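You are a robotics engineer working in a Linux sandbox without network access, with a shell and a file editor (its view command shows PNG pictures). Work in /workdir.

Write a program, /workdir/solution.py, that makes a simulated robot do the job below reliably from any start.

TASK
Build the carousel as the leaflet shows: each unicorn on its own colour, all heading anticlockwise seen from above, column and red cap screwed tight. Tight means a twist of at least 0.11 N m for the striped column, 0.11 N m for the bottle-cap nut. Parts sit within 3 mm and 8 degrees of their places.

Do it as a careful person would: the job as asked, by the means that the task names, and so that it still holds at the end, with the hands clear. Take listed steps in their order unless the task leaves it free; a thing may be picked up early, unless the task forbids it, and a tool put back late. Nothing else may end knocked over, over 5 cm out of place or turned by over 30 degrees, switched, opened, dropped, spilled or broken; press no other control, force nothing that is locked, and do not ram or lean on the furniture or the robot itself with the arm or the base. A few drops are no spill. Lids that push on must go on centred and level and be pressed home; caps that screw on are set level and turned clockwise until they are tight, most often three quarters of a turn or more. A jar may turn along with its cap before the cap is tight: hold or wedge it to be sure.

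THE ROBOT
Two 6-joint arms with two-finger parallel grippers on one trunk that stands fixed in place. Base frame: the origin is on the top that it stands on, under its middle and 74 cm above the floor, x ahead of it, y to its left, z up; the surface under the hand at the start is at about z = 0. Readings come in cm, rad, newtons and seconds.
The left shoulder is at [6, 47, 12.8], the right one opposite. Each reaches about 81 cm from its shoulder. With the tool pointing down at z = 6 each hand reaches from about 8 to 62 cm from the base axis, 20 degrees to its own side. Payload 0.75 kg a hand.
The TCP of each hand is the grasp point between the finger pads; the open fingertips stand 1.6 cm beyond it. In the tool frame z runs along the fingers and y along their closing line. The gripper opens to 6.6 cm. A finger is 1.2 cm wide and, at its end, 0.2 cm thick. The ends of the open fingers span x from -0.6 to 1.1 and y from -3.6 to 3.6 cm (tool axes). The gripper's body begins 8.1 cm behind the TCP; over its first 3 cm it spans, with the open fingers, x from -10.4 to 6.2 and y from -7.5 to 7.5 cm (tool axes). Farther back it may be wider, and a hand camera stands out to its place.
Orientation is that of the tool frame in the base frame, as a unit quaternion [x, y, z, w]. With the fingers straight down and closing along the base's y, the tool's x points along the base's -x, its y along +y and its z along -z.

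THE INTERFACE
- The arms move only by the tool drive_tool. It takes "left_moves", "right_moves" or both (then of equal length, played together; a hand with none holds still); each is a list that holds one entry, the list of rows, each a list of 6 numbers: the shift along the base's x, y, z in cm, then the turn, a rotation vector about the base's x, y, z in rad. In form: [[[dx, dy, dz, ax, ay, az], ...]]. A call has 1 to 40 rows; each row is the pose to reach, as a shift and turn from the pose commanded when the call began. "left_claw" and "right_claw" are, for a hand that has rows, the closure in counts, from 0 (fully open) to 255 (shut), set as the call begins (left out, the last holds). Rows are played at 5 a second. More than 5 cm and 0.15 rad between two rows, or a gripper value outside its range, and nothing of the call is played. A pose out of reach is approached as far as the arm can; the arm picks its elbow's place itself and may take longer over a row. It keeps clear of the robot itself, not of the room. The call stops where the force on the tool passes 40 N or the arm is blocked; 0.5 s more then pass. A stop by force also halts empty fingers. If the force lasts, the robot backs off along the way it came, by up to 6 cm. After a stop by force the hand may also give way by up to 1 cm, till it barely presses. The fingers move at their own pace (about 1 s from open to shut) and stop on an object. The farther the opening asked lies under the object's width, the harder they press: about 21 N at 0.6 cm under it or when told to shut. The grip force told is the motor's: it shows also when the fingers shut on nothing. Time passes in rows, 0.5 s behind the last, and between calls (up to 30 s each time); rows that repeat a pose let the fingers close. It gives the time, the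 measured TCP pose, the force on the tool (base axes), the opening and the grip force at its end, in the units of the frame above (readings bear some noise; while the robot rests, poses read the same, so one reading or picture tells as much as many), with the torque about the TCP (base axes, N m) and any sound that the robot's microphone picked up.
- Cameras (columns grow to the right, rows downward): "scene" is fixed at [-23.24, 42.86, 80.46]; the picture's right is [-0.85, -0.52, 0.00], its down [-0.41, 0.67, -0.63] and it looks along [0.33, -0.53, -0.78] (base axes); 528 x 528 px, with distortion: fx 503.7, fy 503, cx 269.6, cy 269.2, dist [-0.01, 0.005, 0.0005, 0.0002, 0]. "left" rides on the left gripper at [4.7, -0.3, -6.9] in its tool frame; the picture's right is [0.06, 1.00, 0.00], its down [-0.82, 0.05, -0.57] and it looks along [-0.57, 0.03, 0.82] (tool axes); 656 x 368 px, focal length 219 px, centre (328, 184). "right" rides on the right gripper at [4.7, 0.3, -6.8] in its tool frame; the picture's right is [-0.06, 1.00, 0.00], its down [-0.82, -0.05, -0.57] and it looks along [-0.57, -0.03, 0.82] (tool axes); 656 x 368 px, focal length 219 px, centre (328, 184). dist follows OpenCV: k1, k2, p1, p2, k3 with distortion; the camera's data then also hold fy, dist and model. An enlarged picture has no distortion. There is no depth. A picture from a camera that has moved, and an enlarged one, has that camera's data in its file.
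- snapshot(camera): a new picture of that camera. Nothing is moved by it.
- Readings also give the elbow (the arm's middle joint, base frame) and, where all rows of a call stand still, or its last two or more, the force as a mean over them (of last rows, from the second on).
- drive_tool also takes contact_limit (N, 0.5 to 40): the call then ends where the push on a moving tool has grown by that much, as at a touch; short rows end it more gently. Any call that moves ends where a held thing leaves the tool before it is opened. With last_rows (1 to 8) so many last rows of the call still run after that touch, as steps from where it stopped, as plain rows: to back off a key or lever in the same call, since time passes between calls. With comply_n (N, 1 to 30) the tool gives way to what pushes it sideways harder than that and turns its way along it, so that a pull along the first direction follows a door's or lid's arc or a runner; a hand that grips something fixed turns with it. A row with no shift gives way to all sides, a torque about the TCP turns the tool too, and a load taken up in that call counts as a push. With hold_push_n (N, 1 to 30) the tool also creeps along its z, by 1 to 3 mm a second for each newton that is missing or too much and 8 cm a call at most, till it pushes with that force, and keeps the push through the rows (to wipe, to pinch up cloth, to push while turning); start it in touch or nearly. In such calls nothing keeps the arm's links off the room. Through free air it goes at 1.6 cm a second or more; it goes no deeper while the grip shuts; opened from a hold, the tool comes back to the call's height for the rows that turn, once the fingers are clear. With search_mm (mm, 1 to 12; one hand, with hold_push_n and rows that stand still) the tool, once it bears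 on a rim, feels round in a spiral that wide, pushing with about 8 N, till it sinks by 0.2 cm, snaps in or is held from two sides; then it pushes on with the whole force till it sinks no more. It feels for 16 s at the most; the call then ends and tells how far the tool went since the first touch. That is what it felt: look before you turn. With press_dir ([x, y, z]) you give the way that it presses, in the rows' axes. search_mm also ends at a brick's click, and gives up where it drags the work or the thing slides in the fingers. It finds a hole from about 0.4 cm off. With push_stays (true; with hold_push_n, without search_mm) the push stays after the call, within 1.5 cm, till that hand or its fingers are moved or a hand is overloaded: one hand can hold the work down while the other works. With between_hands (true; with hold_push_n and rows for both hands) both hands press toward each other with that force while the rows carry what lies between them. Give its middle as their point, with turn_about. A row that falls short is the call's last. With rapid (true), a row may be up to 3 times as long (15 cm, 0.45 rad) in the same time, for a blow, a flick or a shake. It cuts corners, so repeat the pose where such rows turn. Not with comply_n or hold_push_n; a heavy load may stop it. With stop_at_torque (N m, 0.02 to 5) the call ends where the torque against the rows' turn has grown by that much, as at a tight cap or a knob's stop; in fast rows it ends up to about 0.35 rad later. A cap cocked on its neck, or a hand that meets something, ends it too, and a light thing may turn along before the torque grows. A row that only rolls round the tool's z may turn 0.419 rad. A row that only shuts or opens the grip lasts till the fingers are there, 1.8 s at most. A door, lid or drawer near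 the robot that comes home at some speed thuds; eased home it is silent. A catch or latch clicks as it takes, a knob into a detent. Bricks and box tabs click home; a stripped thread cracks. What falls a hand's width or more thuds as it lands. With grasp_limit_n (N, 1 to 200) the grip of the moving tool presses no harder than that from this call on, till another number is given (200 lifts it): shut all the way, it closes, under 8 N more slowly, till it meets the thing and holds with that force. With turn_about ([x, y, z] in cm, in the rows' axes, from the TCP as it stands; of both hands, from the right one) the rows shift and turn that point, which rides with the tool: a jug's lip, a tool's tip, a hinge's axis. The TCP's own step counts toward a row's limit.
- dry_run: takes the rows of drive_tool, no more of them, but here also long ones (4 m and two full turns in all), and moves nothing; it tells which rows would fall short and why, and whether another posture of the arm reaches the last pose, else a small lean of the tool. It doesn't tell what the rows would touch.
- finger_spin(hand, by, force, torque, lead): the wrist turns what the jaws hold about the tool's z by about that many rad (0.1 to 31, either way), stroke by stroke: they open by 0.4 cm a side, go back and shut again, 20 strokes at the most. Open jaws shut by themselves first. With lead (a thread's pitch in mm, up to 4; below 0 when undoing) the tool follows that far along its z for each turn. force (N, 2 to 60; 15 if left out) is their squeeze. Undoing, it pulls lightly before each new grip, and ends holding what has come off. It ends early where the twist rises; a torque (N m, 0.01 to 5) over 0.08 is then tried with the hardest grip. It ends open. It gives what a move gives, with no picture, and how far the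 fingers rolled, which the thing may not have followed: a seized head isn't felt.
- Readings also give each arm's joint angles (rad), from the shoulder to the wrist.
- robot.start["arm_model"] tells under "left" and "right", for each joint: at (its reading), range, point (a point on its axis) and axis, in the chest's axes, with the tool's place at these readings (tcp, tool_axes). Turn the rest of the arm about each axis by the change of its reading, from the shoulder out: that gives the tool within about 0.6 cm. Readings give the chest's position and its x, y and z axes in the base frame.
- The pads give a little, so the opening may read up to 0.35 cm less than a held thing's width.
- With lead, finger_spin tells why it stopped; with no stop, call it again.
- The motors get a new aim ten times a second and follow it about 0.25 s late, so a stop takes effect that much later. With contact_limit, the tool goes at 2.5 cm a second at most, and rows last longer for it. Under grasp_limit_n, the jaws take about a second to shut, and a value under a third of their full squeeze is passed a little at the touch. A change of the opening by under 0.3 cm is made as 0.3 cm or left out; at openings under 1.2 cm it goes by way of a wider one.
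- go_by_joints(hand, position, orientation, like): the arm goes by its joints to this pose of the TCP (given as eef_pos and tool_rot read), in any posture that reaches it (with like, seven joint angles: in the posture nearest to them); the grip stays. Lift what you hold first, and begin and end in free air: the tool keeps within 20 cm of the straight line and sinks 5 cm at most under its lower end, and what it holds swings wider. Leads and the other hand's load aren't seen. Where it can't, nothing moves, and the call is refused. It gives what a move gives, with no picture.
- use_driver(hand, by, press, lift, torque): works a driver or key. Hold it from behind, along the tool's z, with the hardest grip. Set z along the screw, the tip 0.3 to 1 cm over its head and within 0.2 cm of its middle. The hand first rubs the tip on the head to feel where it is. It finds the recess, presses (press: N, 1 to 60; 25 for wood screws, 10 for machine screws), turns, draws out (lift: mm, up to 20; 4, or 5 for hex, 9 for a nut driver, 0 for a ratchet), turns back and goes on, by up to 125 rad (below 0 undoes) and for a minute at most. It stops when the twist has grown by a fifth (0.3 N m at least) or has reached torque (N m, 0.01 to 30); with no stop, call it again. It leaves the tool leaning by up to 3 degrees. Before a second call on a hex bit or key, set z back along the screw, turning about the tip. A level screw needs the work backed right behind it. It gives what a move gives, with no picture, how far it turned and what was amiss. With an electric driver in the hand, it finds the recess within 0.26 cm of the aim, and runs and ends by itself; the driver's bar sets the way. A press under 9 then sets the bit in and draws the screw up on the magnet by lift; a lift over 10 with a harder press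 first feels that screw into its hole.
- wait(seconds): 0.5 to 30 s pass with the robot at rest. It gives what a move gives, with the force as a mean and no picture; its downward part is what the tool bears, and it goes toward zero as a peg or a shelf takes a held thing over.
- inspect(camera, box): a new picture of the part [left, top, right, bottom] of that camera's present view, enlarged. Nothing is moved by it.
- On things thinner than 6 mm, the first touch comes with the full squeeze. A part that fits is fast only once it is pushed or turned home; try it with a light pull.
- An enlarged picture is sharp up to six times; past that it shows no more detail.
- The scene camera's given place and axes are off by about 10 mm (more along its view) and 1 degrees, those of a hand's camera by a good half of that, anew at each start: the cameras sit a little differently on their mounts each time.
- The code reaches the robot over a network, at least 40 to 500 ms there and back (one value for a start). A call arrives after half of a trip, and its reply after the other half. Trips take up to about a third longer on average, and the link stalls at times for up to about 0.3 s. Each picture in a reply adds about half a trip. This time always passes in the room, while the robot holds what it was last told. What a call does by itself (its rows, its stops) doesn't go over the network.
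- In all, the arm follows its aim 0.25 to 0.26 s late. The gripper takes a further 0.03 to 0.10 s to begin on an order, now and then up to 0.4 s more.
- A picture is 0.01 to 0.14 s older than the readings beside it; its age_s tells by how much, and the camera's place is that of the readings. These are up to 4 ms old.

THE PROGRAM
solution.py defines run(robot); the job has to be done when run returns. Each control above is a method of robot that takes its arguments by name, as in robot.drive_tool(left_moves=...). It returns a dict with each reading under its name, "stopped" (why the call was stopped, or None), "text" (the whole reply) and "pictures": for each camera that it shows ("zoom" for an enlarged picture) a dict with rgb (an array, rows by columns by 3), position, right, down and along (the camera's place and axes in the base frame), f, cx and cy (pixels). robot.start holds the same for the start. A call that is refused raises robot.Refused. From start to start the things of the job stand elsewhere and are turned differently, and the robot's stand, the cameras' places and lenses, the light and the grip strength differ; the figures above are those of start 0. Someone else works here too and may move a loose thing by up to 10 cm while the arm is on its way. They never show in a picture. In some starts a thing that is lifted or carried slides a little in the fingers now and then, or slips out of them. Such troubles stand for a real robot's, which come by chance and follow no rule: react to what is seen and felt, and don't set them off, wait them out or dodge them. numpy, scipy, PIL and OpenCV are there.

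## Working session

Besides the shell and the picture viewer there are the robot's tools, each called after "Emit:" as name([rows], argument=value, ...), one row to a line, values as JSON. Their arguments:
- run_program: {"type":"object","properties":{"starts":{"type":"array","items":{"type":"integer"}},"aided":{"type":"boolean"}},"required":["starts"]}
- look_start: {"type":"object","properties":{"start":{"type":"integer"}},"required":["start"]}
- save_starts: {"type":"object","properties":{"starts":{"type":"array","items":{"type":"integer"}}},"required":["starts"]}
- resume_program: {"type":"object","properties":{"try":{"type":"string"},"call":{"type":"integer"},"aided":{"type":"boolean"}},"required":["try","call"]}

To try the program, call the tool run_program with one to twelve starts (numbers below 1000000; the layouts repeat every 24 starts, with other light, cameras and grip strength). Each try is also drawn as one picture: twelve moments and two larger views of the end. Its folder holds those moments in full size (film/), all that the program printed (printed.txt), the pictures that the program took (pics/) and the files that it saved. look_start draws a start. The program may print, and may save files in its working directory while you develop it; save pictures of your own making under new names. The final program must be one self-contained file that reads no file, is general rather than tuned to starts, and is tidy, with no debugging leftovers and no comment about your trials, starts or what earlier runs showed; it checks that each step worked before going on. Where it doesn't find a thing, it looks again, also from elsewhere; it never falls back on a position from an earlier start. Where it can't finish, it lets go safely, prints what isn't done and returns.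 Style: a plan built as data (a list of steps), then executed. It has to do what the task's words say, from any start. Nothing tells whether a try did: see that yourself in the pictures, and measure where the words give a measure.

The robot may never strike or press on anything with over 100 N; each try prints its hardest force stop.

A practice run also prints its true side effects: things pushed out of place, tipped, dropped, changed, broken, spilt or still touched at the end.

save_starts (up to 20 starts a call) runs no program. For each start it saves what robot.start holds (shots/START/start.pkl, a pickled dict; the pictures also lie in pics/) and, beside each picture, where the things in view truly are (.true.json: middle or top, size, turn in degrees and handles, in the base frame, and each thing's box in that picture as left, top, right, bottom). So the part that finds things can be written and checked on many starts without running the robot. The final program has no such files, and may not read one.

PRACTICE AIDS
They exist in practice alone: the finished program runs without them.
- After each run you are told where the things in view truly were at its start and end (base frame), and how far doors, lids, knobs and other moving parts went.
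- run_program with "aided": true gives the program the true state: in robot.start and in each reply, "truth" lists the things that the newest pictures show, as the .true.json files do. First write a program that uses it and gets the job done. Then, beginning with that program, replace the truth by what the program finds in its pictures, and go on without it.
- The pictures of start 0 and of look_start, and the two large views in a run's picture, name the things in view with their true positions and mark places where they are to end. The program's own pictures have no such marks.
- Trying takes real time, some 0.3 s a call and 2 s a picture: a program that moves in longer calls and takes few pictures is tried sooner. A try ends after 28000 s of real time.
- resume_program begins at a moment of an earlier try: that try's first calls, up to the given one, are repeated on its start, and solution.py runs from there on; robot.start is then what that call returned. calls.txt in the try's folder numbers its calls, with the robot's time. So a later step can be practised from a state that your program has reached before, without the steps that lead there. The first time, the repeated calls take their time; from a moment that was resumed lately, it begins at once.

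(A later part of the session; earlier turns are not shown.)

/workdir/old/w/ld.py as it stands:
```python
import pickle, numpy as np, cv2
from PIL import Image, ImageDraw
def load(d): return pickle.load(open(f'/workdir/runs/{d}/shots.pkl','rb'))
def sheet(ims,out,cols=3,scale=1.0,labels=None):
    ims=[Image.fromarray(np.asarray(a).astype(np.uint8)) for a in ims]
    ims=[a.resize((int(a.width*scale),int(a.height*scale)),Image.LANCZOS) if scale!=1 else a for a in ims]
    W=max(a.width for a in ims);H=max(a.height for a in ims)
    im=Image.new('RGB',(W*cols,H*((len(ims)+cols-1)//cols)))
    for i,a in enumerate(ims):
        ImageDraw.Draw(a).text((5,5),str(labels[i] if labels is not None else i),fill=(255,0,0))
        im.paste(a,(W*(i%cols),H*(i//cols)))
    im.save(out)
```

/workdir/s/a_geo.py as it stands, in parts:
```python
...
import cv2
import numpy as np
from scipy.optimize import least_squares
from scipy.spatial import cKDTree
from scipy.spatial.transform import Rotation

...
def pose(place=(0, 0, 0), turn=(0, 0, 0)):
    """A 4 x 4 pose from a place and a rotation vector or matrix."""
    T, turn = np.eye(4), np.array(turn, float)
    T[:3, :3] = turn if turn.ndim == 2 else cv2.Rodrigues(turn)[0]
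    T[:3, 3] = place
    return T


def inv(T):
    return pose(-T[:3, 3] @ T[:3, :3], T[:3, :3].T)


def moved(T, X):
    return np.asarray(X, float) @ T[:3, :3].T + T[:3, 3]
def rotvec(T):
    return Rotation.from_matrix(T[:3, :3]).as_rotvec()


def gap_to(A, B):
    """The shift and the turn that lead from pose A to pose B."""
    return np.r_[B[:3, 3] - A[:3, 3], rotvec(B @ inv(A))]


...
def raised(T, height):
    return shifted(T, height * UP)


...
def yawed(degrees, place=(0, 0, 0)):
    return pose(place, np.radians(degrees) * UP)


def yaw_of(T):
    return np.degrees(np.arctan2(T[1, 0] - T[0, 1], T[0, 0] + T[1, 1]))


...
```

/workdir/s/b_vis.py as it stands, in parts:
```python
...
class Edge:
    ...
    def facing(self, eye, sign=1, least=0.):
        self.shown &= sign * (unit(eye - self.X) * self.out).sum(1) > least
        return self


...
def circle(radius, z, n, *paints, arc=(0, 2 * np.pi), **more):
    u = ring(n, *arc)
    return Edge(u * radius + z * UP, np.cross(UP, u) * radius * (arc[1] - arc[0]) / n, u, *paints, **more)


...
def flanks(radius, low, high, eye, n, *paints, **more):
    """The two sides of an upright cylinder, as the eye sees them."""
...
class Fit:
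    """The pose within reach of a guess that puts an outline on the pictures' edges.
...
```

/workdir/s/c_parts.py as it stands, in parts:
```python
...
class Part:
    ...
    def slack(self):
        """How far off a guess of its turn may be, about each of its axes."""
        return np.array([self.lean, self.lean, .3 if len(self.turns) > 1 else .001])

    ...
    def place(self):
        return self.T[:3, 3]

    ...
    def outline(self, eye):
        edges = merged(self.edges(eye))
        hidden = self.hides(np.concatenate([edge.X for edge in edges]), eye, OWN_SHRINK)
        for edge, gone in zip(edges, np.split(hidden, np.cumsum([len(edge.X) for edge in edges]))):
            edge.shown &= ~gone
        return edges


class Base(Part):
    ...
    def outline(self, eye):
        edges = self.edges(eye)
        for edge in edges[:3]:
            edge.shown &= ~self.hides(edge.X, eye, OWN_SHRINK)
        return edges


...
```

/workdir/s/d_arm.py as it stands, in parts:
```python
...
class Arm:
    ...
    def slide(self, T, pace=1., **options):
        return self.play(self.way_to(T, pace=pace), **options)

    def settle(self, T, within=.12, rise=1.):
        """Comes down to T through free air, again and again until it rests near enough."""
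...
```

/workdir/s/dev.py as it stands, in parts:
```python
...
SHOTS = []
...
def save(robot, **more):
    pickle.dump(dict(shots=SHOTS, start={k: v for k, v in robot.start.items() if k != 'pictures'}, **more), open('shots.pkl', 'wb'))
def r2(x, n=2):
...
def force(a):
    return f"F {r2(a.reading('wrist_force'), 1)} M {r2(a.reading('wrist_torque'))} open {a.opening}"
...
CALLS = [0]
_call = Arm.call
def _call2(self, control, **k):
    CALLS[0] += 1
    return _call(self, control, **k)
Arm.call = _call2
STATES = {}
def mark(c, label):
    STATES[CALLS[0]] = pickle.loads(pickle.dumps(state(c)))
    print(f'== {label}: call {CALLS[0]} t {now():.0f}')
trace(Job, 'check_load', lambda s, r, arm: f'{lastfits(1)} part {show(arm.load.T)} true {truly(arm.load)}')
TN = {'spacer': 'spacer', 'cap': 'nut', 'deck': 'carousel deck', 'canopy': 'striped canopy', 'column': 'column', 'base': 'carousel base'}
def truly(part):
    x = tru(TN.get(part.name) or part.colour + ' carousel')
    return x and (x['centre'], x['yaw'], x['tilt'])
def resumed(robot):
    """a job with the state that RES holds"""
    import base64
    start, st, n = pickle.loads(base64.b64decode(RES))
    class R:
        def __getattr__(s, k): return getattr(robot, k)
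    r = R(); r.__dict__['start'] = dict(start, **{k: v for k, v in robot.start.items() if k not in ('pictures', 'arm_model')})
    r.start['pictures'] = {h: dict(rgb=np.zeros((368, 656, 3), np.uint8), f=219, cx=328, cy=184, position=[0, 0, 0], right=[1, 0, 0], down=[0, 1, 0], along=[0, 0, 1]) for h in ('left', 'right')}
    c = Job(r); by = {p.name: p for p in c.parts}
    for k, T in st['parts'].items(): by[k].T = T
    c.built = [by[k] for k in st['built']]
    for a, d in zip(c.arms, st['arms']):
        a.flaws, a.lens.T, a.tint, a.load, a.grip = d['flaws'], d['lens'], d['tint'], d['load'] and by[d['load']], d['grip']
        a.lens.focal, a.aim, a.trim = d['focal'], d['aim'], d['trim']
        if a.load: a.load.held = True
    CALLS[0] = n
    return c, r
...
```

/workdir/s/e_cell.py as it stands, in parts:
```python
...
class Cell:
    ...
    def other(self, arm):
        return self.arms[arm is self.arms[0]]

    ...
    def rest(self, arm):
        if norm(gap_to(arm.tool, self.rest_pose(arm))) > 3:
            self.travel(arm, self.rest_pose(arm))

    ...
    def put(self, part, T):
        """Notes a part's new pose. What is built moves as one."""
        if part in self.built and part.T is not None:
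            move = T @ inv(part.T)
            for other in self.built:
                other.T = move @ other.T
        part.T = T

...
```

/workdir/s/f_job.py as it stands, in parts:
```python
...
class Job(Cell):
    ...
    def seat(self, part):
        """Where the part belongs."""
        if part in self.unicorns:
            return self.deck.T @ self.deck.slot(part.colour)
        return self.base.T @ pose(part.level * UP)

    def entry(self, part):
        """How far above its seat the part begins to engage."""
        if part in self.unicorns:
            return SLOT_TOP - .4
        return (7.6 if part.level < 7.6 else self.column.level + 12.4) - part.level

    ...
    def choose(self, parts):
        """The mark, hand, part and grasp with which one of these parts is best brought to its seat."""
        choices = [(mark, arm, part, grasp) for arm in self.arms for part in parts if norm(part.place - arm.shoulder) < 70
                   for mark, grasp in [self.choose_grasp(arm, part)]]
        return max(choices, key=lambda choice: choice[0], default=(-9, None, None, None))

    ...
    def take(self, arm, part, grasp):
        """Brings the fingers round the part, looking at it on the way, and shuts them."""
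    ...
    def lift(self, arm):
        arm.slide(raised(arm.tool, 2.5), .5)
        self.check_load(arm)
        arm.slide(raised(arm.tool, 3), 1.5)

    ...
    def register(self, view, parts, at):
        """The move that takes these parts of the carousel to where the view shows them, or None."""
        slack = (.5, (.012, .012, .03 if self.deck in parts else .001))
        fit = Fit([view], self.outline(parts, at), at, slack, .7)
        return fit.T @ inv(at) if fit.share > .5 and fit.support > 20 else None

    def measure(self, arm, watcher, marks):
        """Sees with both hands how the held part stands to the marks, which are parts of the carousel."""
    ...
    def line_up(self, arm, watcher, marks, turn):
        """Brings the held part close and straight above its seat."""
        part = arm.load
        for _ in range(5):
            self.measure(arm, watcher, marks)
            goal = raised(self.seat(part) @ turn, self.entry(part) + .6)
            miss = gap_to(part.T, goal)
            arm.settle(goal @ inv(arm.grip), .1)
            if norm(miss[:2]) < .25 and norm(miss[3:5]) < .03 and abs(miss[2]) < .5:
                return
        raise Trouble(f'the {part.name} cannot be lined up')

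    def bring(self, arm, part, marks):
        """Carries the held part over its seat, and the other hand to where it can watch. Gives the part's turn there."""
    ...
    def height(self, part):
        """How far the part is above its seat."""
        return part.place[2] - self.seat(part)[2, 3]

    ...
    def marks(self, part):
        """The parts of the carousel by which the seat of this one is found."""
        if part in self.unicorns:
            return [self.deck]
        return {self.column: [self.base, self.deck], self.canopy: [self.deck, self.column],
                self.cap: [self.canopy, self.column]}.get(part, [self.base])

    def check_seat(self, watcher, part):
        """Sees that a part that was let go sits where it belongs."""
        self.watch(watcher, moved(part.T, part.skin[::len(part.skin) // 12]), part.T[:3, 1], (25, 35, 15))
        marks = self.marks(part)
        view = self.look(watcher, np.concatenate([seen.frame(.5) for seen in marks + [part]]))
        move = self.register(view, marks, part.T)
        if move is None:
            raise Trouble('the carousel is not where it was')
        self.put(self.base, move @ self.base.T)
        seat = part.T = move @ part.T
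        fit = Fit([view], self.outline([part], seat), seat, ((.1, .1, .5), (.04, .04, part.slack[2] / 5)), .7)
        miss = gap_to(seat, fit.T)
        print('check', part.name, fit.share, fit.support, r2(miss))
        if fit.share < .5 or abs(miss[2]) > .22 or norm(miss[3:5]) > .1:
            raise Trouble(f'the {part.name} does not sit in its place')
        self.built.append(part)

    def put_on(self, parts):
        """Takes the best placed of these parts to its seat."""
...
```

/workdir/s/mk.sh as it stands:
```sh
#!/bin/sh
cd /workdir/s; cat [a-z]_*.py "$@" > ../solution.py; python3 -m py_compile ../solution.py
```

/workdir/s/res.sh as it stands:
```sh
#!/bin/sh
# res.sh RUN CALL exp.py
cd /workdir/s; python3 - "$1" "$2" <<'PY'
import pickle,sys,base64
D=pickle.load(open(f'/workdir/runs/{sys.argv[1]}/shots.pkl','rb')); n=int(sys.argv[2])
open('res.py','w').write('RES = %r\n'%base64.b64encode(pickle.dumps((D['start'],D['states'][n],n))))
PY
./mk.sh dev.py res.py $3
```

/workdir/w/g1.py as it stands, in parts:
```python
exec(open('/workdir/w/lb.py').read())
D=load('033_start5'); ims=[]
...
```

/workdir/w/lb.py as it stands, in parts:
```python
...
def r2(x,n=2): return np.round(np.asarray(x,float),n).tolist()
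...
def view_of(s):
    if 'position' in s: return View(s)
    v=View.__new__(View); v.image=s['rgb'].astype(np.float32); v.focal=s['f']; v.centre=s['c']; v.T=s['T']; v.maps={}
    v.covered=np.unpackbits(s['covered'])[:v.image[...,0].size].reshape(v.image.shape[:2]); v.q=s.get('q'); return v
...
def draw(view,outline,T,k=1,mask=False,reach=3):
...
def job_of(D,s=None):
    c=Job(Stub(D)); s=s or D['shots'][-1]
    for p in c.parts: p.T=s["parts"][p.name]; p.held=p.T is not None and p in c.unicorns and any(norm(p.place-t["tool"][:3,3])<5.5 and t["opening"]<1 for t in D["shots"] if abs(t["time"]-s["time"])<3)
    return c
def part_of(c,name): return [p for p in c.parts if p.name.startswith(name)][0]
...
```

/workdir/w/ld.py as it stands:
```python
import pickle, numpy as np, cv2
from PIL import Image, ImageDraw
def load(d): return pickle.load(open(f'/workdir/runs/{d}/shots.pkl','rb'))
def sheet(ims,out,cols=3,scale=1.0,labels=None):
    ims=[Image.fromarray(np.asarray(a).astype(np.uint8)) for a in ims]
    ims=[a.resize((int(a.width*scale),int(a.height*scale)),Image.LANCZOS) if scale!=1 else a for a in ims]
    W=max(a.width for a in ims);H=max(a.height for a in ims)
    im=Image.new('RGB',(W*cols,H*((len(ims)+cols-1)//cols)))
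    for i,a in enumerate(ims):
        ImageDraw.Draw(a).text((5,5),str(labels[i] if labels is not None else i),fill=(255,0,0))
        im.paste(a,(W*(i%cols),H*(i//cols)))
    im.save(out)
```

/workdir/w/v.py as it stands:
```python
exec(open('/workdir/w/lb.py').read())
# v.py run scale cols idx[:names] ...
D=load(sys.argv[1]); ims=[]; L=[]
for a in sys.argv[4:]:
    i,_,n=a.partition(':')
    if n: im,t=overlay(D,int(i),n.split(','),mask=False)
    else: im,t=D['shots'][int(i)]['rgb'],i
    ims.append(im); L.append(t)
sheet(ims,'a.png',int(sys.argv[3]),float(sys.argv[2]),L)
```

View /workdir/w/a.png

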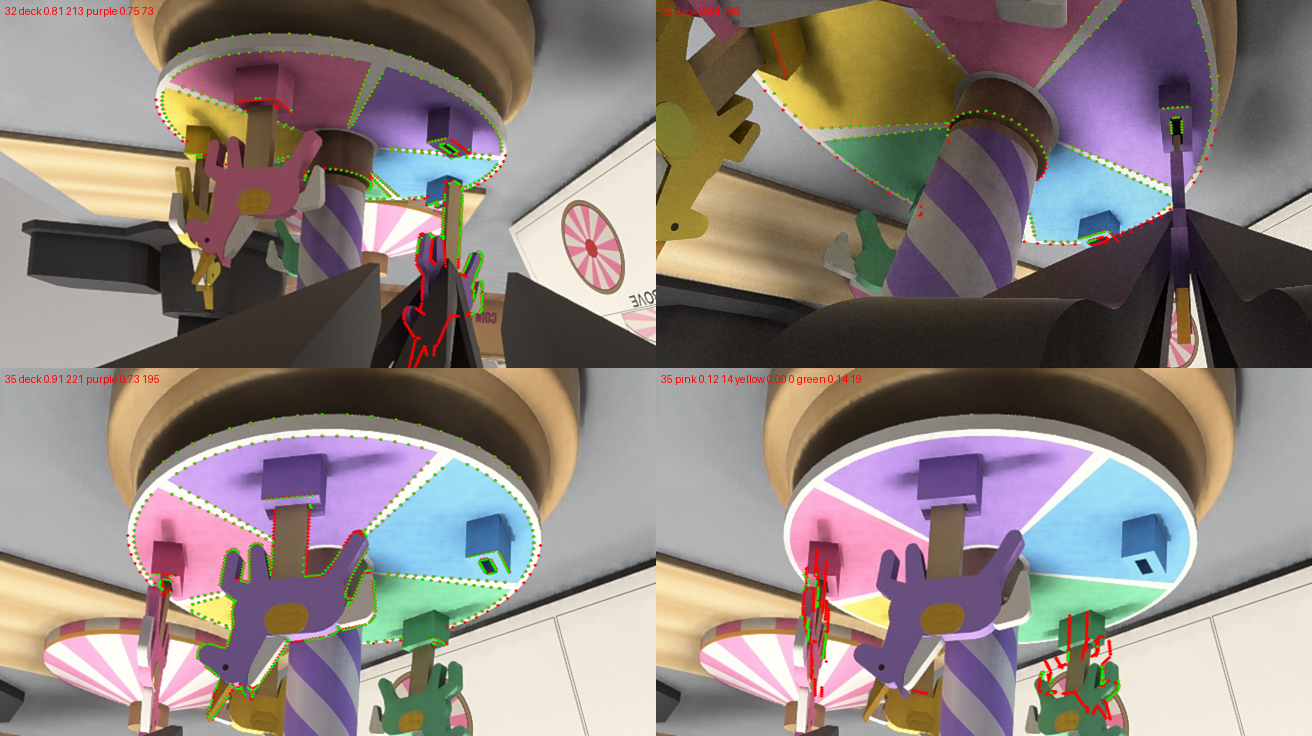

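```bash
cd /workdir/w; cat > g2.py <<'E'
exec(open('/workdir/w/lb.py').read())
D=load('038_start5')
for i,s in enumerate(D['shots']):
    if s['tag']!='check_seat': continue
    c=job_of(D,s); v=view_of(s)
    for u in c.unicorns: u.held=False
    c.built=[c.base,c.spacer,c.deck,c.column]+[u for u in c.unicorns if u.place[2]>3]
    for k in range(2):
        f=Fit([v],c.outline([c.deck],c.deck.T),c.deck.T,(.5,(.012,.012,.05)),.7); print(i,'deck',r2(gap_to(c.deck.T,f.T),3),f.share); c.put(c.deck,f.T)
    for u in c.built[4:]:
        u.T=c.seat(u)
        for sl in ((.5,.06),((.05,.05,.4),(.06,.04,.04))):
            f=Fit([v],c.outline([u],u.T),u.T,sl,.7); d=inv(u.T)@f.T
            print('  ',u.name,round(f.share,2),round(f.support),r2(d[:3,3]),r2(np.degrees(rotvec(d)),1),r2(f.spread[:3]))
E
python3 g2.py
```

```text
8 deck [0.308, 0.019, 0.087, 0.006, -0.013, 0.004] 0.828850484044997
8 deck [-0.0, 0.001, -0.001, 0.0, -0.0, -0.0] 0.8284649307717132
   yellow unicorn 0.72 135 [-0.02, 0.02, 0.05] [-0.9, 0.8, -0.5] [0.06, 0.07, 0.03]
   yellow unicorn 0.72 135 [-0.02, 0.02, 0.05] [-0.9, 0.8, -0.5] [0.03, 0.03, 0.02]
17 deck [-0.145, 0.044, 0.013, 0.003, -0.013, 0.009] 0.8635931812943273
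17 deck [0.0, -0.001, 0.001, 0.0, -0.001, -0.0] 0.8670295631519988
   pink unicorn 0.77 134 [-0.08, 0.01, 0.06] [0.1, 0.1, -0.5] [0.07, 0.08, 0.07]
   pink unicorn 0.78 136 [-0.04, -0.02, 0.03] [0.2, -0.2, -0.1] [0.03, 0.04, 0.04]
   yellow unicorn 0.88 118 [-0.08, -0.17, -0.11] [-0.1, 0.2, -1.6] [0.03, 0.09, 0.09]
   yellow unicorn 0.87 119 [-0.02, -0.01, 0.04] [-0.8, 0.0, -0.7] [0.02, 0.04, 0.06]
26 deck [0.146, -0.242, -0.146, -0.011, -0.003, -0.025] 0.8610116515702344
26 deck [-0.0, -0.002, -0.0, -0.0, -0.0, -0.0] 0.8611288352448927
   pink unicorn 0.56 47 [-0.0, -0.01, 0.04] [-0.2, -0.0, -0.7] [0.2, 0.22, 0.06]
   pink unicorn 0.55 46 [0.0, -0.0, 0.04] [-0.2, -0.0, -0.6] [0.04, 0.04, 0.02]
   yellow unicorn 0.82 116 [-0.01, 0.01, 0.02] [0.1, -0.1, -0.1] [0.16, 0.06, 0.04]
   yellow unicorn 0.82 116 [0.0, 0.0, 0.03] [0.1, -0.1, -0.1] [0.05, 0.02, 0.02]
   green unicorn 0.82 216 [0.07, 0.09, -0.0] [-3.5, -0.8, -1.5] [0.03, 0.08, 0.01]
   green unicorn 0.85 223 [0.03, -0.0, 0.02] [-4.3, -0.4, -0.9] [0.02, 0.04, 0.01]
35 deck [0.174, 0.174, 0.28, 0.004, -0.008, -0.064] 0.9063686341274453
35 deck [-0.002, 0.002, 0.001, 0.0, 0.0, -0.0] 0.906652351902549
   pink unicorn 0.69 93 [-0.19, 0.1, 0.14] [4.6, -0.6, -0.3] [0.28, 0.04, 0.09]
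   pink unicorn 0.68 92 [0.0, 0.06, 0.06] [4.3, -0.5, -0.2] [0.05, 0.02, 0.05]
   yellow unicorn 0.61 19 [0.02, -0.03, -0.02] [-0.7, 0.5, -0.2] [0.19, 0.44, 0.14]
   yellow unicorn 0.63 21 [0.0, 0.0, -0.01] [-0.9, 0.5, -0.1] [0.04, 0.05, 0.08]
   green unicorn 0.82 99 [-0.06, -0.08, 0.02] [-4.3, -0.2, -0.2] [0.15, 0.17, 0.09]
   green unicorn 0.82 99 [0.0, -0.01, 0.05] [-4.3, -0.2, 0.1] [0.04, 0.04, 0.03]
   purple unicorn 0.72 191 [0.03, 0.03, 0.04] [-0.3, -0.2, 4.0] [0.02, 0.05, 0.02]
   purple unicorn 0.72 193 [0.02, 0.0, 0.04] [-0.4, -0.1, 4.0] [0.02, 0.04, 0.02]
```

```bash
cd /workdir/s; python3 - <<'E'
s=open('f_job.py').read()
s=s.replace("""        fit = Fit([view], self.outline([part], seat), seat, ((.1, .1, .5), (.04, .04, part.slack[2] / 5)), .7)
""","""        slack = (.07, .07, .5), (.05, .05, part.slack[2] / 5)
        fit = max((Fit([view], self.outline([part], seat), seat, slack, reach) for reach in (.2, .4, .8)), key=lambda fit: fit.merit)
""")
s=s.replace("arm.settle(goal @ inv(arm.grip), .1)","arm.settle(goal @ inv(arm.grip), .13)")
open('f_job.py','w').write(s)
E
cat > exp12.py <<'E'
def run(robot):
    c, robot = resumed(robot)
    try:
        for k in range(2):
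            c.put_on(c.unicorns)
            mark(c, 'unicorn')
        c.put_on([c.canopy])
        mark(c, 'canopy')
    except Exception:
        traceback.print_exc()
    save(robot, states=STATES)
E
./res.sh 038_start5 335 exp12.py
```

```text
(no output)
```

Emit:
resume_program(try="038_start5", call=335, aided=true)

```text
start 5: the program ran to its end; ended at 929 s after 34 calls; force stops 0; side effects: none; picture: runs/039_start5/film.png
truly, at the start (base frame, cm): carousel base middle [20.3, -2.3, 3.8], turned -42.0 degrees; wooden spacer middle [17.1, 22.8, 1.3], turned -81.0 degrees; carousel deck middle [4.9, -23.8, 1.6], turned 95.0 degrees; pink carousel unicorn middle [7.9, 24.0, 4.2], turned -90.0 degrees; yellow carousel unicorn middle [1.9, 24.0, 4.2], turned -90.0 degrees; green carousel unicorn middle [13.9, 24.0, 4.2], turned -90.0 degrees; blue carousel unicorn middle [7.9, 15.0, 4.2], turned -90.0 degrees; purple carousel unicorn middle [13.9, 15.0, 4.2], turned -90.0 degrees; striped canopy middle [22.2, -27.0, 3.0], turned 89.0 degrees; striped column middle [22.0, 15.0, 6.8], turned 90.0 degrees; bottle-cap nut middle [19.3, 27.7, 1.3], turned 121.0 degrees; carousel leaflet middle [45.5, -6.5, 13.3], turned -96.0 degrees; rider board middle [12.5, 19.5, 1.1], turned -90.0 degrees; canopy board middle [13.4, -26.9, 0.3], turned -91.0 degrees
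truly, at the end (base frame, cm): carousel base middle [20.4, -2.5, 3.8], turned -43.0 degrees; carousel deck middle [20.4, -2.5, 5.4], turned -65.0 degrees; pink carousel unicorn middle [15.2, -4.8, 8.3], turned -66.0 degrees; yellow carousel unicorn middle [21.0, -8.3, 8.3], turned 7.0 degrees; green carousel unicorn middle [26.1, -3.6, 8.3], turned 79.0 degrees; blue carousel unicorn middle [7.9, 15.0, 4.2], turned -90.0 degrees; purple carousel unicorn middle [16.5, 1.6, 8.3], turned -132.0 degrees; striped canopy middle [22.2, -27.0, 3.0], turned 89.0 degrees; striped column middle [20.4, -2.5, 12.7], turned -6.0 degrees; bottle-cap nut middle [19.2, 27.7, 1.3], turned 121.0 degrees; rider board middle [12.4, 19.5, 1.1], turned -90.0 degrees; canopy board middle [13.4, -26.9, 0.3], turned -91.0 degrees; carousel leaflet middle [45.5, -6.5, 13.3], turned -96.0 degrees
chose purple unicorn right 2.379108742269022 [-0.45, 0.0, -0.89]
849 refit purple unicorn True [#0 sh 0.68 sup 157 d [-0.05, 0.32, -0.32] [0.8, 1.6, -0.9]]
857 settle n1 [-0.09, -0.04, 0.2] [-0.1, -0.1, 0.3]
857 refit purple unicorn True [#1 sh 0.56 sup 111 d [0.02, -0.08, 0.02] [0.2, 0.0, 0.2]]
860 settle n1 [0.0, 0.08, -0.11] [-0.0, -0.2, -0.3]
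862 take purple unicorn grip [2.2, 0.0, 4.32] [-0.45, -0.0, -0.89] F [-0.3, 3.5, -0.2] M [-0.08, -0.05, 0.0] open 0.19
865 check_load [#2 sh 0.54 sup 72 d [-0.06, -0.01, 0.04] [0.1, -0.2, -0.1]] part [13.87, 15.1, 2.36] yaw -90.1 tilt [-0.4, 0.7] true ([14.0, 15.1, 6.1], -90.0, 1)
878 check_load [#3 sh 0.41 sup 56 d [-0.09, -0.01, 0.06] [0.1, -0.3, -0.1]] part [24.7, 1.45, 7.37] yaw 131.6 tilt [0.0, 0.1] true ([25.1, 0.9, 11.0], 131.0, 0)
881 settle n1 [0.04, 0.03, -0.15] [0.1, 0.2, 0.1]
886 watch [22.7, 18.5, 16.5] [0.1, -0.79, -0.61]
886 register [#4 sh 0.88 sup 192 d [-0.32, 0.3, 0.08] [0.0, 0.3, 0.4]]
886 register [#5 sh 0.83 sup 218 d [0.32, -0.26, 0.53] [-0.3, -0.7, 0.4]]
886 measure [#4,5 sh 0.13 sup 29 d [-0.08, -0.0, 0.12] [-0.0, 0.8, 0.0]] off [0.38, -0.35, 2.02] [-0.1, -0.1, -0.5]
892 settle n2 [0.03, -0.06, -0.18] [0.1, 0.2, -0.0]
892 register [#6 sh 0.84 sup 170 d [0.02, -0.0, 0.01] [-0.0, -0.1, -0.1]]
892 register [#7 sh 0.82 sup 214 d [0.28, -0.19, 0.54] [-0.3, -0.6, 0.6]]
892 measure [#6,7 sh 0.09 sup 20 d [-0.06, -0.0, -0.01] [-0.0, 0.1, 0.0]] off [-0.07, 0.02, 1.58] [0.3, 0.3, -0.2]
896 settle n1 [0.01, 0.03, -0.0] [-0.0, 0.2, 0.1]
902 insert [-0.04, 0.1, 0.56] [0.5, -0.4, -0.1] F [2.8, 17.3, 5.0] M [-0.42, 0.07, -0.15] open 0.19
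914 turn_deck deck [20.24, -2.06, 4.26] yaw -150.3 tilt [-0.0, 0.3] F [0.5, 11.6, 0.3] M [-0.3, -0.09, -0.11] open 0.19
928 watch [11.8, 10.1, 16.4] [0.35, -0.68, -0.64]
928 register [#8 sh 0.91 sup 218 d [0.46, 0.46, 0.24] [0.4, -0.5, -4.2]]
check purple unicorn 0.559003859193449 156.68531311157022 [-0.06, 0.01, 0.29, -0.03, -0.0, 0.04]
Traceback (most recent call last):
  File "solution.py", line 1632, in run
    c.put_on(c.unicorns)
    ~~~~~~~~^^^^^^^^^^^^
  File "solution.py", line 1516, in put_on
    self.check_seat(self.other(arm), part)
    ~~~~~~~~~~~~~~~^^^^^^^^^^^^^^^^^^^^^^^
  File "solution.py", line 1556, in outer
    r = inner(self, *a, **k)
  File "solution.py", line 1494, in check_seat
    raise Trouble(f'the {part.name} does not sit in its place')
<run_path>.Trouble: the purple unicorn does not sit in its place
```

```bash
cd /workdir/w; cat > g2.py <<'E'
exec(open('/workdir/w/lb.py').read())
D=load('039_start5')
s=D['shots'][8]
c=job_of(D,s); v=view_of(s); part=part_of(c,'purple'); part.held=False
c.built=[c.base,c.spacer,c.deck,c.column]+[u for u in c.unicorns if u.place[2]>3 and u is not part]
print(r2(gap_to(c.seat(part),part.T)))
move=c.register(v,[c.deck],part.T); c.put(c.base,move@c.base.T); seat=part.T=move@part.T
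print(r2(gap_to(c.seat(part),part.T)))
for reach in (.2,.4,.8):
    f=Fit([v],c.outline([part],seat),seat,((.07,.07,.5),(.05,.05,.06)),reach); print(f.share,f.support,r2(gap_to(seat,f.T)))
E
python3 g2.py; cd ../runs; for d in 02[3-9]* 03*; do echo $d $(stat -c %y $d/printed.txt | cut -c12-19) $(tail -1 $d/calls.txt); done
```

```text
[0.0, 0.0, 0.0, 0.0, -0.0, -0.0]
[-0.43, 0.57, 0.94, -0.0, -0.0, 0.0]
0.46956503801115346 131.65370166375888 [-0.06, 0.01, 0.23, -0.03, -0.0, 0.04]
0.5580495857154668 156.40706092639897 [-0.06, 0.01, 0.29, -0.03, -0.0, 0.04]
0.5569171471789324 156.10020036420843 [-0.06, 0.01, 0.29, -0.03, -0.0, 0.04]
023_start13 14:28:03 49 54.8 s drive_tool
024_start5 14:37:56 30 95.8 s drive_tool
025_start13 14:54:53 156 317.6 s drive_tool
025_start5 14:58:26 164 412.7 s drive_tool
026_start5 15:40:45 254 590.5 s drive_tool
027_start5 16:06:40 266 596.6 s inspect
028_start5 16:22:41 231 568.4 s inspect
029_start5 16:36:48 233 578.8 s drive_tool
030_start5 16:50:29 236 584.1 s inspect
031_start5 16:53:31 244 600.2 s inspect
032_start5 17:00:26 259 631.1 s inspect
033_start5 17:19:41 252 620.0 s inspect
034_start5 17:26:16 261 635.7 s inspect
035_start5 17:34:22 281 674.9 s inspect
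036_start5 17:49:08 322 767.9 s inspect
037_start5 18:00:05 271 671.7 s inspect
038_start5 18:26:56 376 948.7 s inspect
039_start5 18:51:47 369 928.4 s inspect
```

```bash
cd /workdir/s; python3 - <<'E'
s=open('a_geo.py').read()
s=s.replace("""def inv(T):
    return pose(-T[:3, 3] @ T[:3, :3], T[:3, :3].T)


""","")
s=s.replace("import numpy as np\n","import numpy as np\nfrom numpy.linalg import inv\n").replace("from scipy.spatial import cKDTree\n","")
open('a_geo.py','w').write(s)
s=open('dev.py').read()
s=s.replace("""    CALLS[0] += 1
    return _call(self, control, **k)
""","""    CALLS[0] += 1
    w, t, cpu = time.time(), self.readings['time'], time.process_time() - PROF['cpu']
    r = _call(self, control, **k)
    PROF['cpu'] = time.process_time()
    who = sys._getframe(1)
    while who.f_back and who.f_back.f_code.co_name not in ('run', 'put_on', 'screw', 'outer2'): who = who.f_back
    PROF['log'].append((control, time.time() - w, self.readings['time'] - t, cpu, [f.name for f in traceback.extract_stack()[1:-1]]))
    return r
PROF = dict(cpu=time.process_time(), log=[])
""").replace("""    who = sys._getframe(1)
    while who.f_back and who.f_back.f_code.co_name not in ('run', 'put_on', 'screw', 'outer2'): who = who.f_back
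""","")
s=s.replace("pickle.dump(dict(shots=SHOTS,","pickle.dump(dict(shots=SHOTS, prof=PROF['log'],")
s=s.replace("    for k, T in st['parts'].items(): by[k].T = T\n","    for k, T in st['parts'].items(): by[k].T = pose(T[:3, 3], rotvec(T))\n")
open('dev.py','w').write(s)
E
cat > exp12.py <<'E'
def run(robot):
    c, robot = resumed(robot)
    try:
        c.base.T = pose(c.deck.place * [1, 1, 0]); c.spacer.T = c.seat(c.spacer); c.column.T = c.seat(c.column)
        c.deck.T = c.seat(c.deck) @ yawed(yaw_of(c.deck.T))
        for u in c.unicorns:
            if u in c.built: u.T = c.seat(u)
        for k in range(2):
            c.put_on(c.unicorns)
            mark(c, 'unicorn')
        try:
            c.put_on([c.canopy])
        except Trouble:
            traceback.print_exc()
            if c.arms[0].load or c.arms[1].load: raise
            c.canopy.level = truly(c.canopy)[0][2] - 2.4
            c.canopy.T = c.seat(c.canopy) @ yawed(yaw_of(c.canopy.T) - yaw_of(c.base.T))
            c.built.append(c.canopy)
        print('canopy', truly(c.canopy))
        mark(c, 'canopy')
        part = c.cap
        part.level = truly(c.canopy)[0][2] + 2.4
        m, arm, part, grasp = c.choose([part])
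        print(m, arm.side, r2(grasp[:3, 2]))
        w = c.other(arm); c.rest(w)
        c.take(arm, part, grasp); c.lift(arm)
        turn = c.bring(arm, part, c.marks(part))
        c.line_up(arm, w, c.marks(part), turn)
        mark(c, 'cap hover')
        for z in (-.2, -.5, -.9):
            arm.slide(raised(c.seat(part) @ turn, c.entry(part) + z) @ inv(arm.grip), .25)
            c.measure(arm, w, c.marks(part))
            print(z, c.height(part), c.entry(part), force(arm), truly(part), truly(c.canopy), truly(c.column))
        mark(c, 'cap on')
    except Exception:
        traceback.print_exc()
    save(robot, states=STATES)
E
./res.sh 038_start5 335 exp12.py
```

```text
(no output)
```

Emit:
resume_program(try="038_start5", call=335, aided=true)

```text
start 5: the program ran to its end; ended at 1058 s after 91 calls; force stops 0; side effects: uc canopy is still touched; picture: runs/040_start5/film.png
truly, at the start (base frame, cm): carousel base middle [20.3, -2.3, 3.8], turned -42.0 degrees; wooden spacer middle [17.1, 22.8, 1.3], turned -81.0 degrees; carousel deck middle [4.9, -23.8, 1.6], turned 95.0 degrees; pink carousel unicorn middle [7.9, 24.0, 4.2], turned -90.0 degrees; yellow carousel unicorn middle [1.9, 24.0, 4.2], turned -90.0 degrees; green carousel unicorn middle [13.9, 24.0, 4.2], turned -90.0 degrees; blue carousel unicorn middle [7.9, 15.0, 4.2], turned -90.0 degrees; purple carousel unicorn middle [13.9, 15.0, 4.2], turned -90.0 degrees; striped canopy middle [22.2, -27.0, 3.0], turned 89.0 degrees; striped column middle [22.0, 15.0, 6.8], turned 90.0 degrees; bottle-cap nut middle [19.3, 27.7, 1.3], turned 121.0 degrees; carousel leaflet middle [45.5, -6.5, 13.3], turned -96.0 degrees; rider board middle [12.5, 19.5, 1.1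], turned -90.0 degrees; canopy board middle [13.4, -26.9, 0.3], turned -91.0 degrees
truly, at the end (base frame, cm): carousel base middle [20.4, -2.5, 3.8], turned -43.0 degrees; carousel deck middle [20.4, -2.6, 5.4], turned -63.0 degrees; pink carousel unicorn middle [15.3, -5.0, 8.3], turned -63.0 degrees; yellow carousel unicorn middle [21.3, -8.3, 8.3], turned 9.0 degrees; green carousel unicorn middle [26.0, -3.4, 8.3], turned 81.0 degrees; blue carousel unicorn middle [22.9, 2.4, 8.3], turned 152.0 degrees; purple carousel unicorn middle [16.4, 1.5, 8.3], turned -132.0 degrees; striped canopy middle [20.6, -2.6, 22.0], turned -178.0 degrees; striped column middle [20.4, -2.5, 12.7], turned -6.0 degrees; bottle-cap nut middle [19.2, 27.7, 1.3], turned 121.0 degrees; rider board middle [12.3, 19.5, 1.1], turned -90.0 degrees; carousel leaflet middle [45.5, -6.5, 13.3], turned -96.0 degrees; canopy board middle [13.4, -26.9, 0.3], turned -91.0 degrees
 -0.97]
1028 refit canopy True [#22 sh 0.82 sup 134 d [-0.07, -0.06, 0.19] [-0.3, -0.2, -0.0]]
1034 settle n1 [-0.02, 0.1, 0.18] [0.1, -0.1, 0.0]
1034 refit canopy True [#23 sh 0.79 sup 116 d [0.04, 0.01, 0.01] [0.0, -0.1, 0.0]]
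1037 settle n1 [-0.06, -0.09, 0.08] [0.0, 0.1, 0.0]
1039 take canopy grip [1.43, 0.0, 5.1] [-0.26, 0.0, -0.97] F [1.2, 2.4, 3.8] M [-0.48, 0.27, -0.2] open 2.59
1042 check_load [#24 sh 0.76 sup 86 d [-0.03, -0.02, 0.01] [0.1, -0.1, -0.0]] part [21.78, -26.89, 2.93] yaw 0.1 tilt [-0.1, 0.6] true ([22.2, -27.1, 5.2], 89.0, 1)
1050 check_load [#25 sh 0.78 sup 89 d [-0.01, 0.0, 0.0] [0.0, 0.1, -0.0]] part [20.04, -2.55, 20.15] yaw 93.2 tilt [-0.3, 0.6] true ([20.4, -2.8, 22.5], -178.0, 1)
1053 settle n1 [-0.03, -0.05, 0.08] [-0.0, -0.2, 0.0]
1057 watch [7.8, 9.6, 25.2] [0.57, -0.55, -0.6]
1057 register [#26 sh 0.13 sup 16 d [0.1, -0.06, -0.03] [-0.0, 0.0, -0.0]]
Traceback (most recent call last):
  File "solution.py", line 1640, in run
    c.put_on([c.canopy])
    ~~~~~~~~^^^^^^^^^^^^
  File "solution.py", line 1504, in put_on
    self.insert(arm, self.marks(part), turn)
    ~~~~~~~~~~~^^^^^^^^^^^^^^^^^^^^^^^^^^^^^
  File "solution.py", line 1552, in outer
    r = inner(self, *a, **k)
  File "solution.py", line 1403, in insert
    self.line_up(arm, watcher, marks, turn)
    ~~~~~~~~~~~~^^^^^^^^^^^^^^^^^^^^^^^^^^^
  File "solution.py", line 1370, in line_up
    self.measure(arm, watcher, marks)
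    ~~~~~~~~~~~~^^^^^^^^^^^^^^^^^^^^^
  File "solution.py", line 1552, in outer
    r = inner(self, *a, **k)
  File "solution.py", line 1362, in measure
    raise Trouble('the carousel is not where it was')
<run_path>.Trouble: the carousel is not where it was
Traceback (most recent call last):
  File "solution.py", line 1640, in run
    c.put_on([c.canopy])
    ~~~~~~~~^^^^^^^^^^^^
  File "solution.py", line 1504, in put_on
    self.insert(arm, self.marks(part), turn)
    ~~~~~~~~~~~^^^^^^^^^^^^^^^^^^^^^^^^^^^^^
  File "solution.py", line 1552, in outer
    r = inner(self, *a, **k)
  File "solution.py", line 1403, in insert
    self.line_up(arm, watcher, marks, turn)
    ~~~~~~~~~~~~^^^^^^^^^^^^^^^^^^^^^^^^^^^
  File "solution.py", line 1370, in line_up
    self.measure(arm, watcher, marks)
    ~~~~~~~~~~~~^^^^^^^^^^^^^^^^^^^^^
  File "solution.py", line 1552, in outer
    r = inner(self, *a, **k)
  File "solution.py", line 1362, in measure
    raise Trouble('the carousel is not where it was')
<run_path>.Trouble: the carousel is not where it was
```

```bash
cd /workdir/w; cat > prof.py <<'E'
import pickle,sys,collections,numpy as np
D=pickle.load(open(f'/workdir/runs/{sys.argv[1]}/shots.pkl','rb')); L=D['prof']
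A=collections.defaultdict(lambda:np.zeros(4))
for c,w,t,cpu,st in L: A[c]+=[1,w,t,cpu]
print('by control: n wall sim cpu'); [print('  %-14s'%k,v.round(1)) for k,v in A.items()]
A=collections.defaultdict(lambda:np.zeros(4))
skip={'outer','run','<module>','_settle2','_look2','_look4','call','command','play','picture','_call2','put_on','look','execute','attempt'}
for c,w,t,cpu,st in L:
    st=st[st.index('run'):] if 'run' in st else st
    A['/'.join([s for s in st if s not in skip][:int(sys.argv[2])])]+=[1,w,t,cpu]
for k,v in A.items(): print('  %-40s'%k,v.round(0))
print('total',sum(A.values()).round(0))
E
python3 prof.py 040_start5 3;  python3 v.py 040_start5 1 2 25:canopy 26:deck,column,canopy && ls -la a.png
```

```text
by control: n wall sim cpu
  drive_tool     [ 64.  831.4 221.9  11.8]
  inspect        [27.  63.7  0.   0.8]
  take/set_opening                         [ 6. 35. 20.  1.]
  take/travel                              [ 5. 47. 22.  2.]
  take/refit                               [ 6. 10.  0.  0.]
  take/slide                               [ 3. 13.  6.  0.]
  take/settle                              [ 6. 30. 15.  0.]
  take/close/set_opening                   [ 3. 22.  7.  0.]
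  lift/slide                               [ 6. 60. 17.  0.]
  lift/check_load                          [3. 7. 0. 0.]
  bring/travel                             [ 5. 83. 24.  1.]
  bring/check_load                         [3. 6. 0. 0.]
  bring/settle                             [ 3. 20.  7.  0.]
  bring/watch/travel                       [ 3. 44. 14.  1.]
  insert/line_up/measure                   [13. 36.  0.  1.]
  insert/line_up/settle                    [ 8. 84. 29.  4.]
  insert                                   [  3. 129.  16.   0.]
  insert/slide                             [ 1. 21.  2.  0.]
  rest/travel                              [ 4. 94. 17.  1.]
  turn_deck                                [ 2. 94.  8.  0.]
  release/let_go/set_opening               [ 2. 27.  4.  0.]
  release/slide                            [ 2. 10.  5.  0.]
  check_seat/watch/travel                  [ 2. 17.  8.  1.]
  check_seat                               [2. 4. 0. 0.]
total [ 91. 895. 222.  13.]
-rw-r--r-- 1 agent agent 674125 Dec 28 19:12 a.png
```

View /workdir/w/a.png

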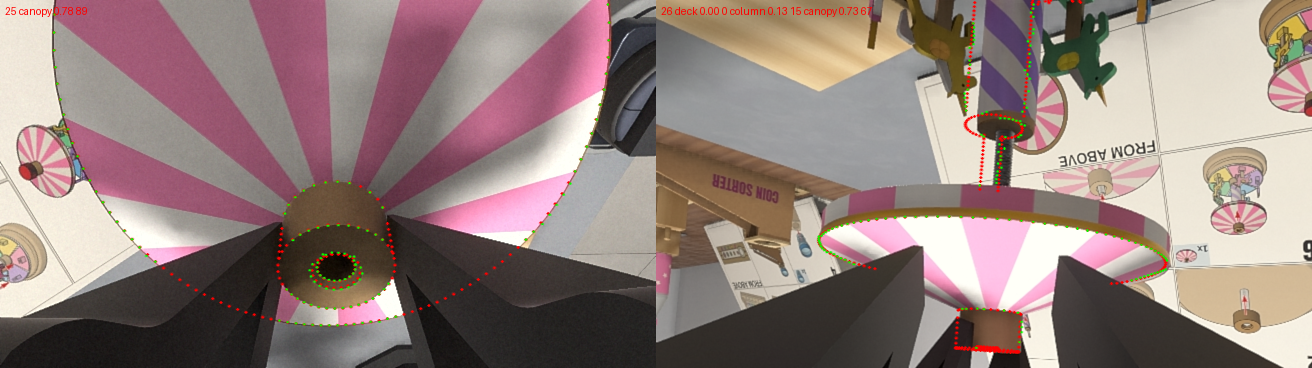

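```bash
cd /workdir/w; grep "==" ../runs/040_start5/printed.txt; cat > g3.py <<'E'
exec(open('/workdir/w/lb.py').read())
D=load('040_start5'); s=D['shots'][26]; c=job_of(D,s); v=view_of(s); p=c.canopy
def o(eye): return p.outline(eye)+[circle(7.2,0,120,'pink white').facing(eye,1,.05),*flanks(7.2,.1,.8,eye,6,'pink white')]
f=Fit([v],o,p.T,(.6,.03),.8); print(f.share,f.support,r2(gap_to(p.T,f.T),3))
im=draw(v,o,f.T,3)[480:1104,420:1620]
from PIL import Image
Image.fromarray(im).save('a.png')
E
python3 g3.py
```

```text
== unicorn: call 376 t 943
== unicorn: call 409 t 1020
0.5505697958326922 82.14506513989173 [0.307, 0.248, -0.214, 0.007, 0.011, -0.0]
```

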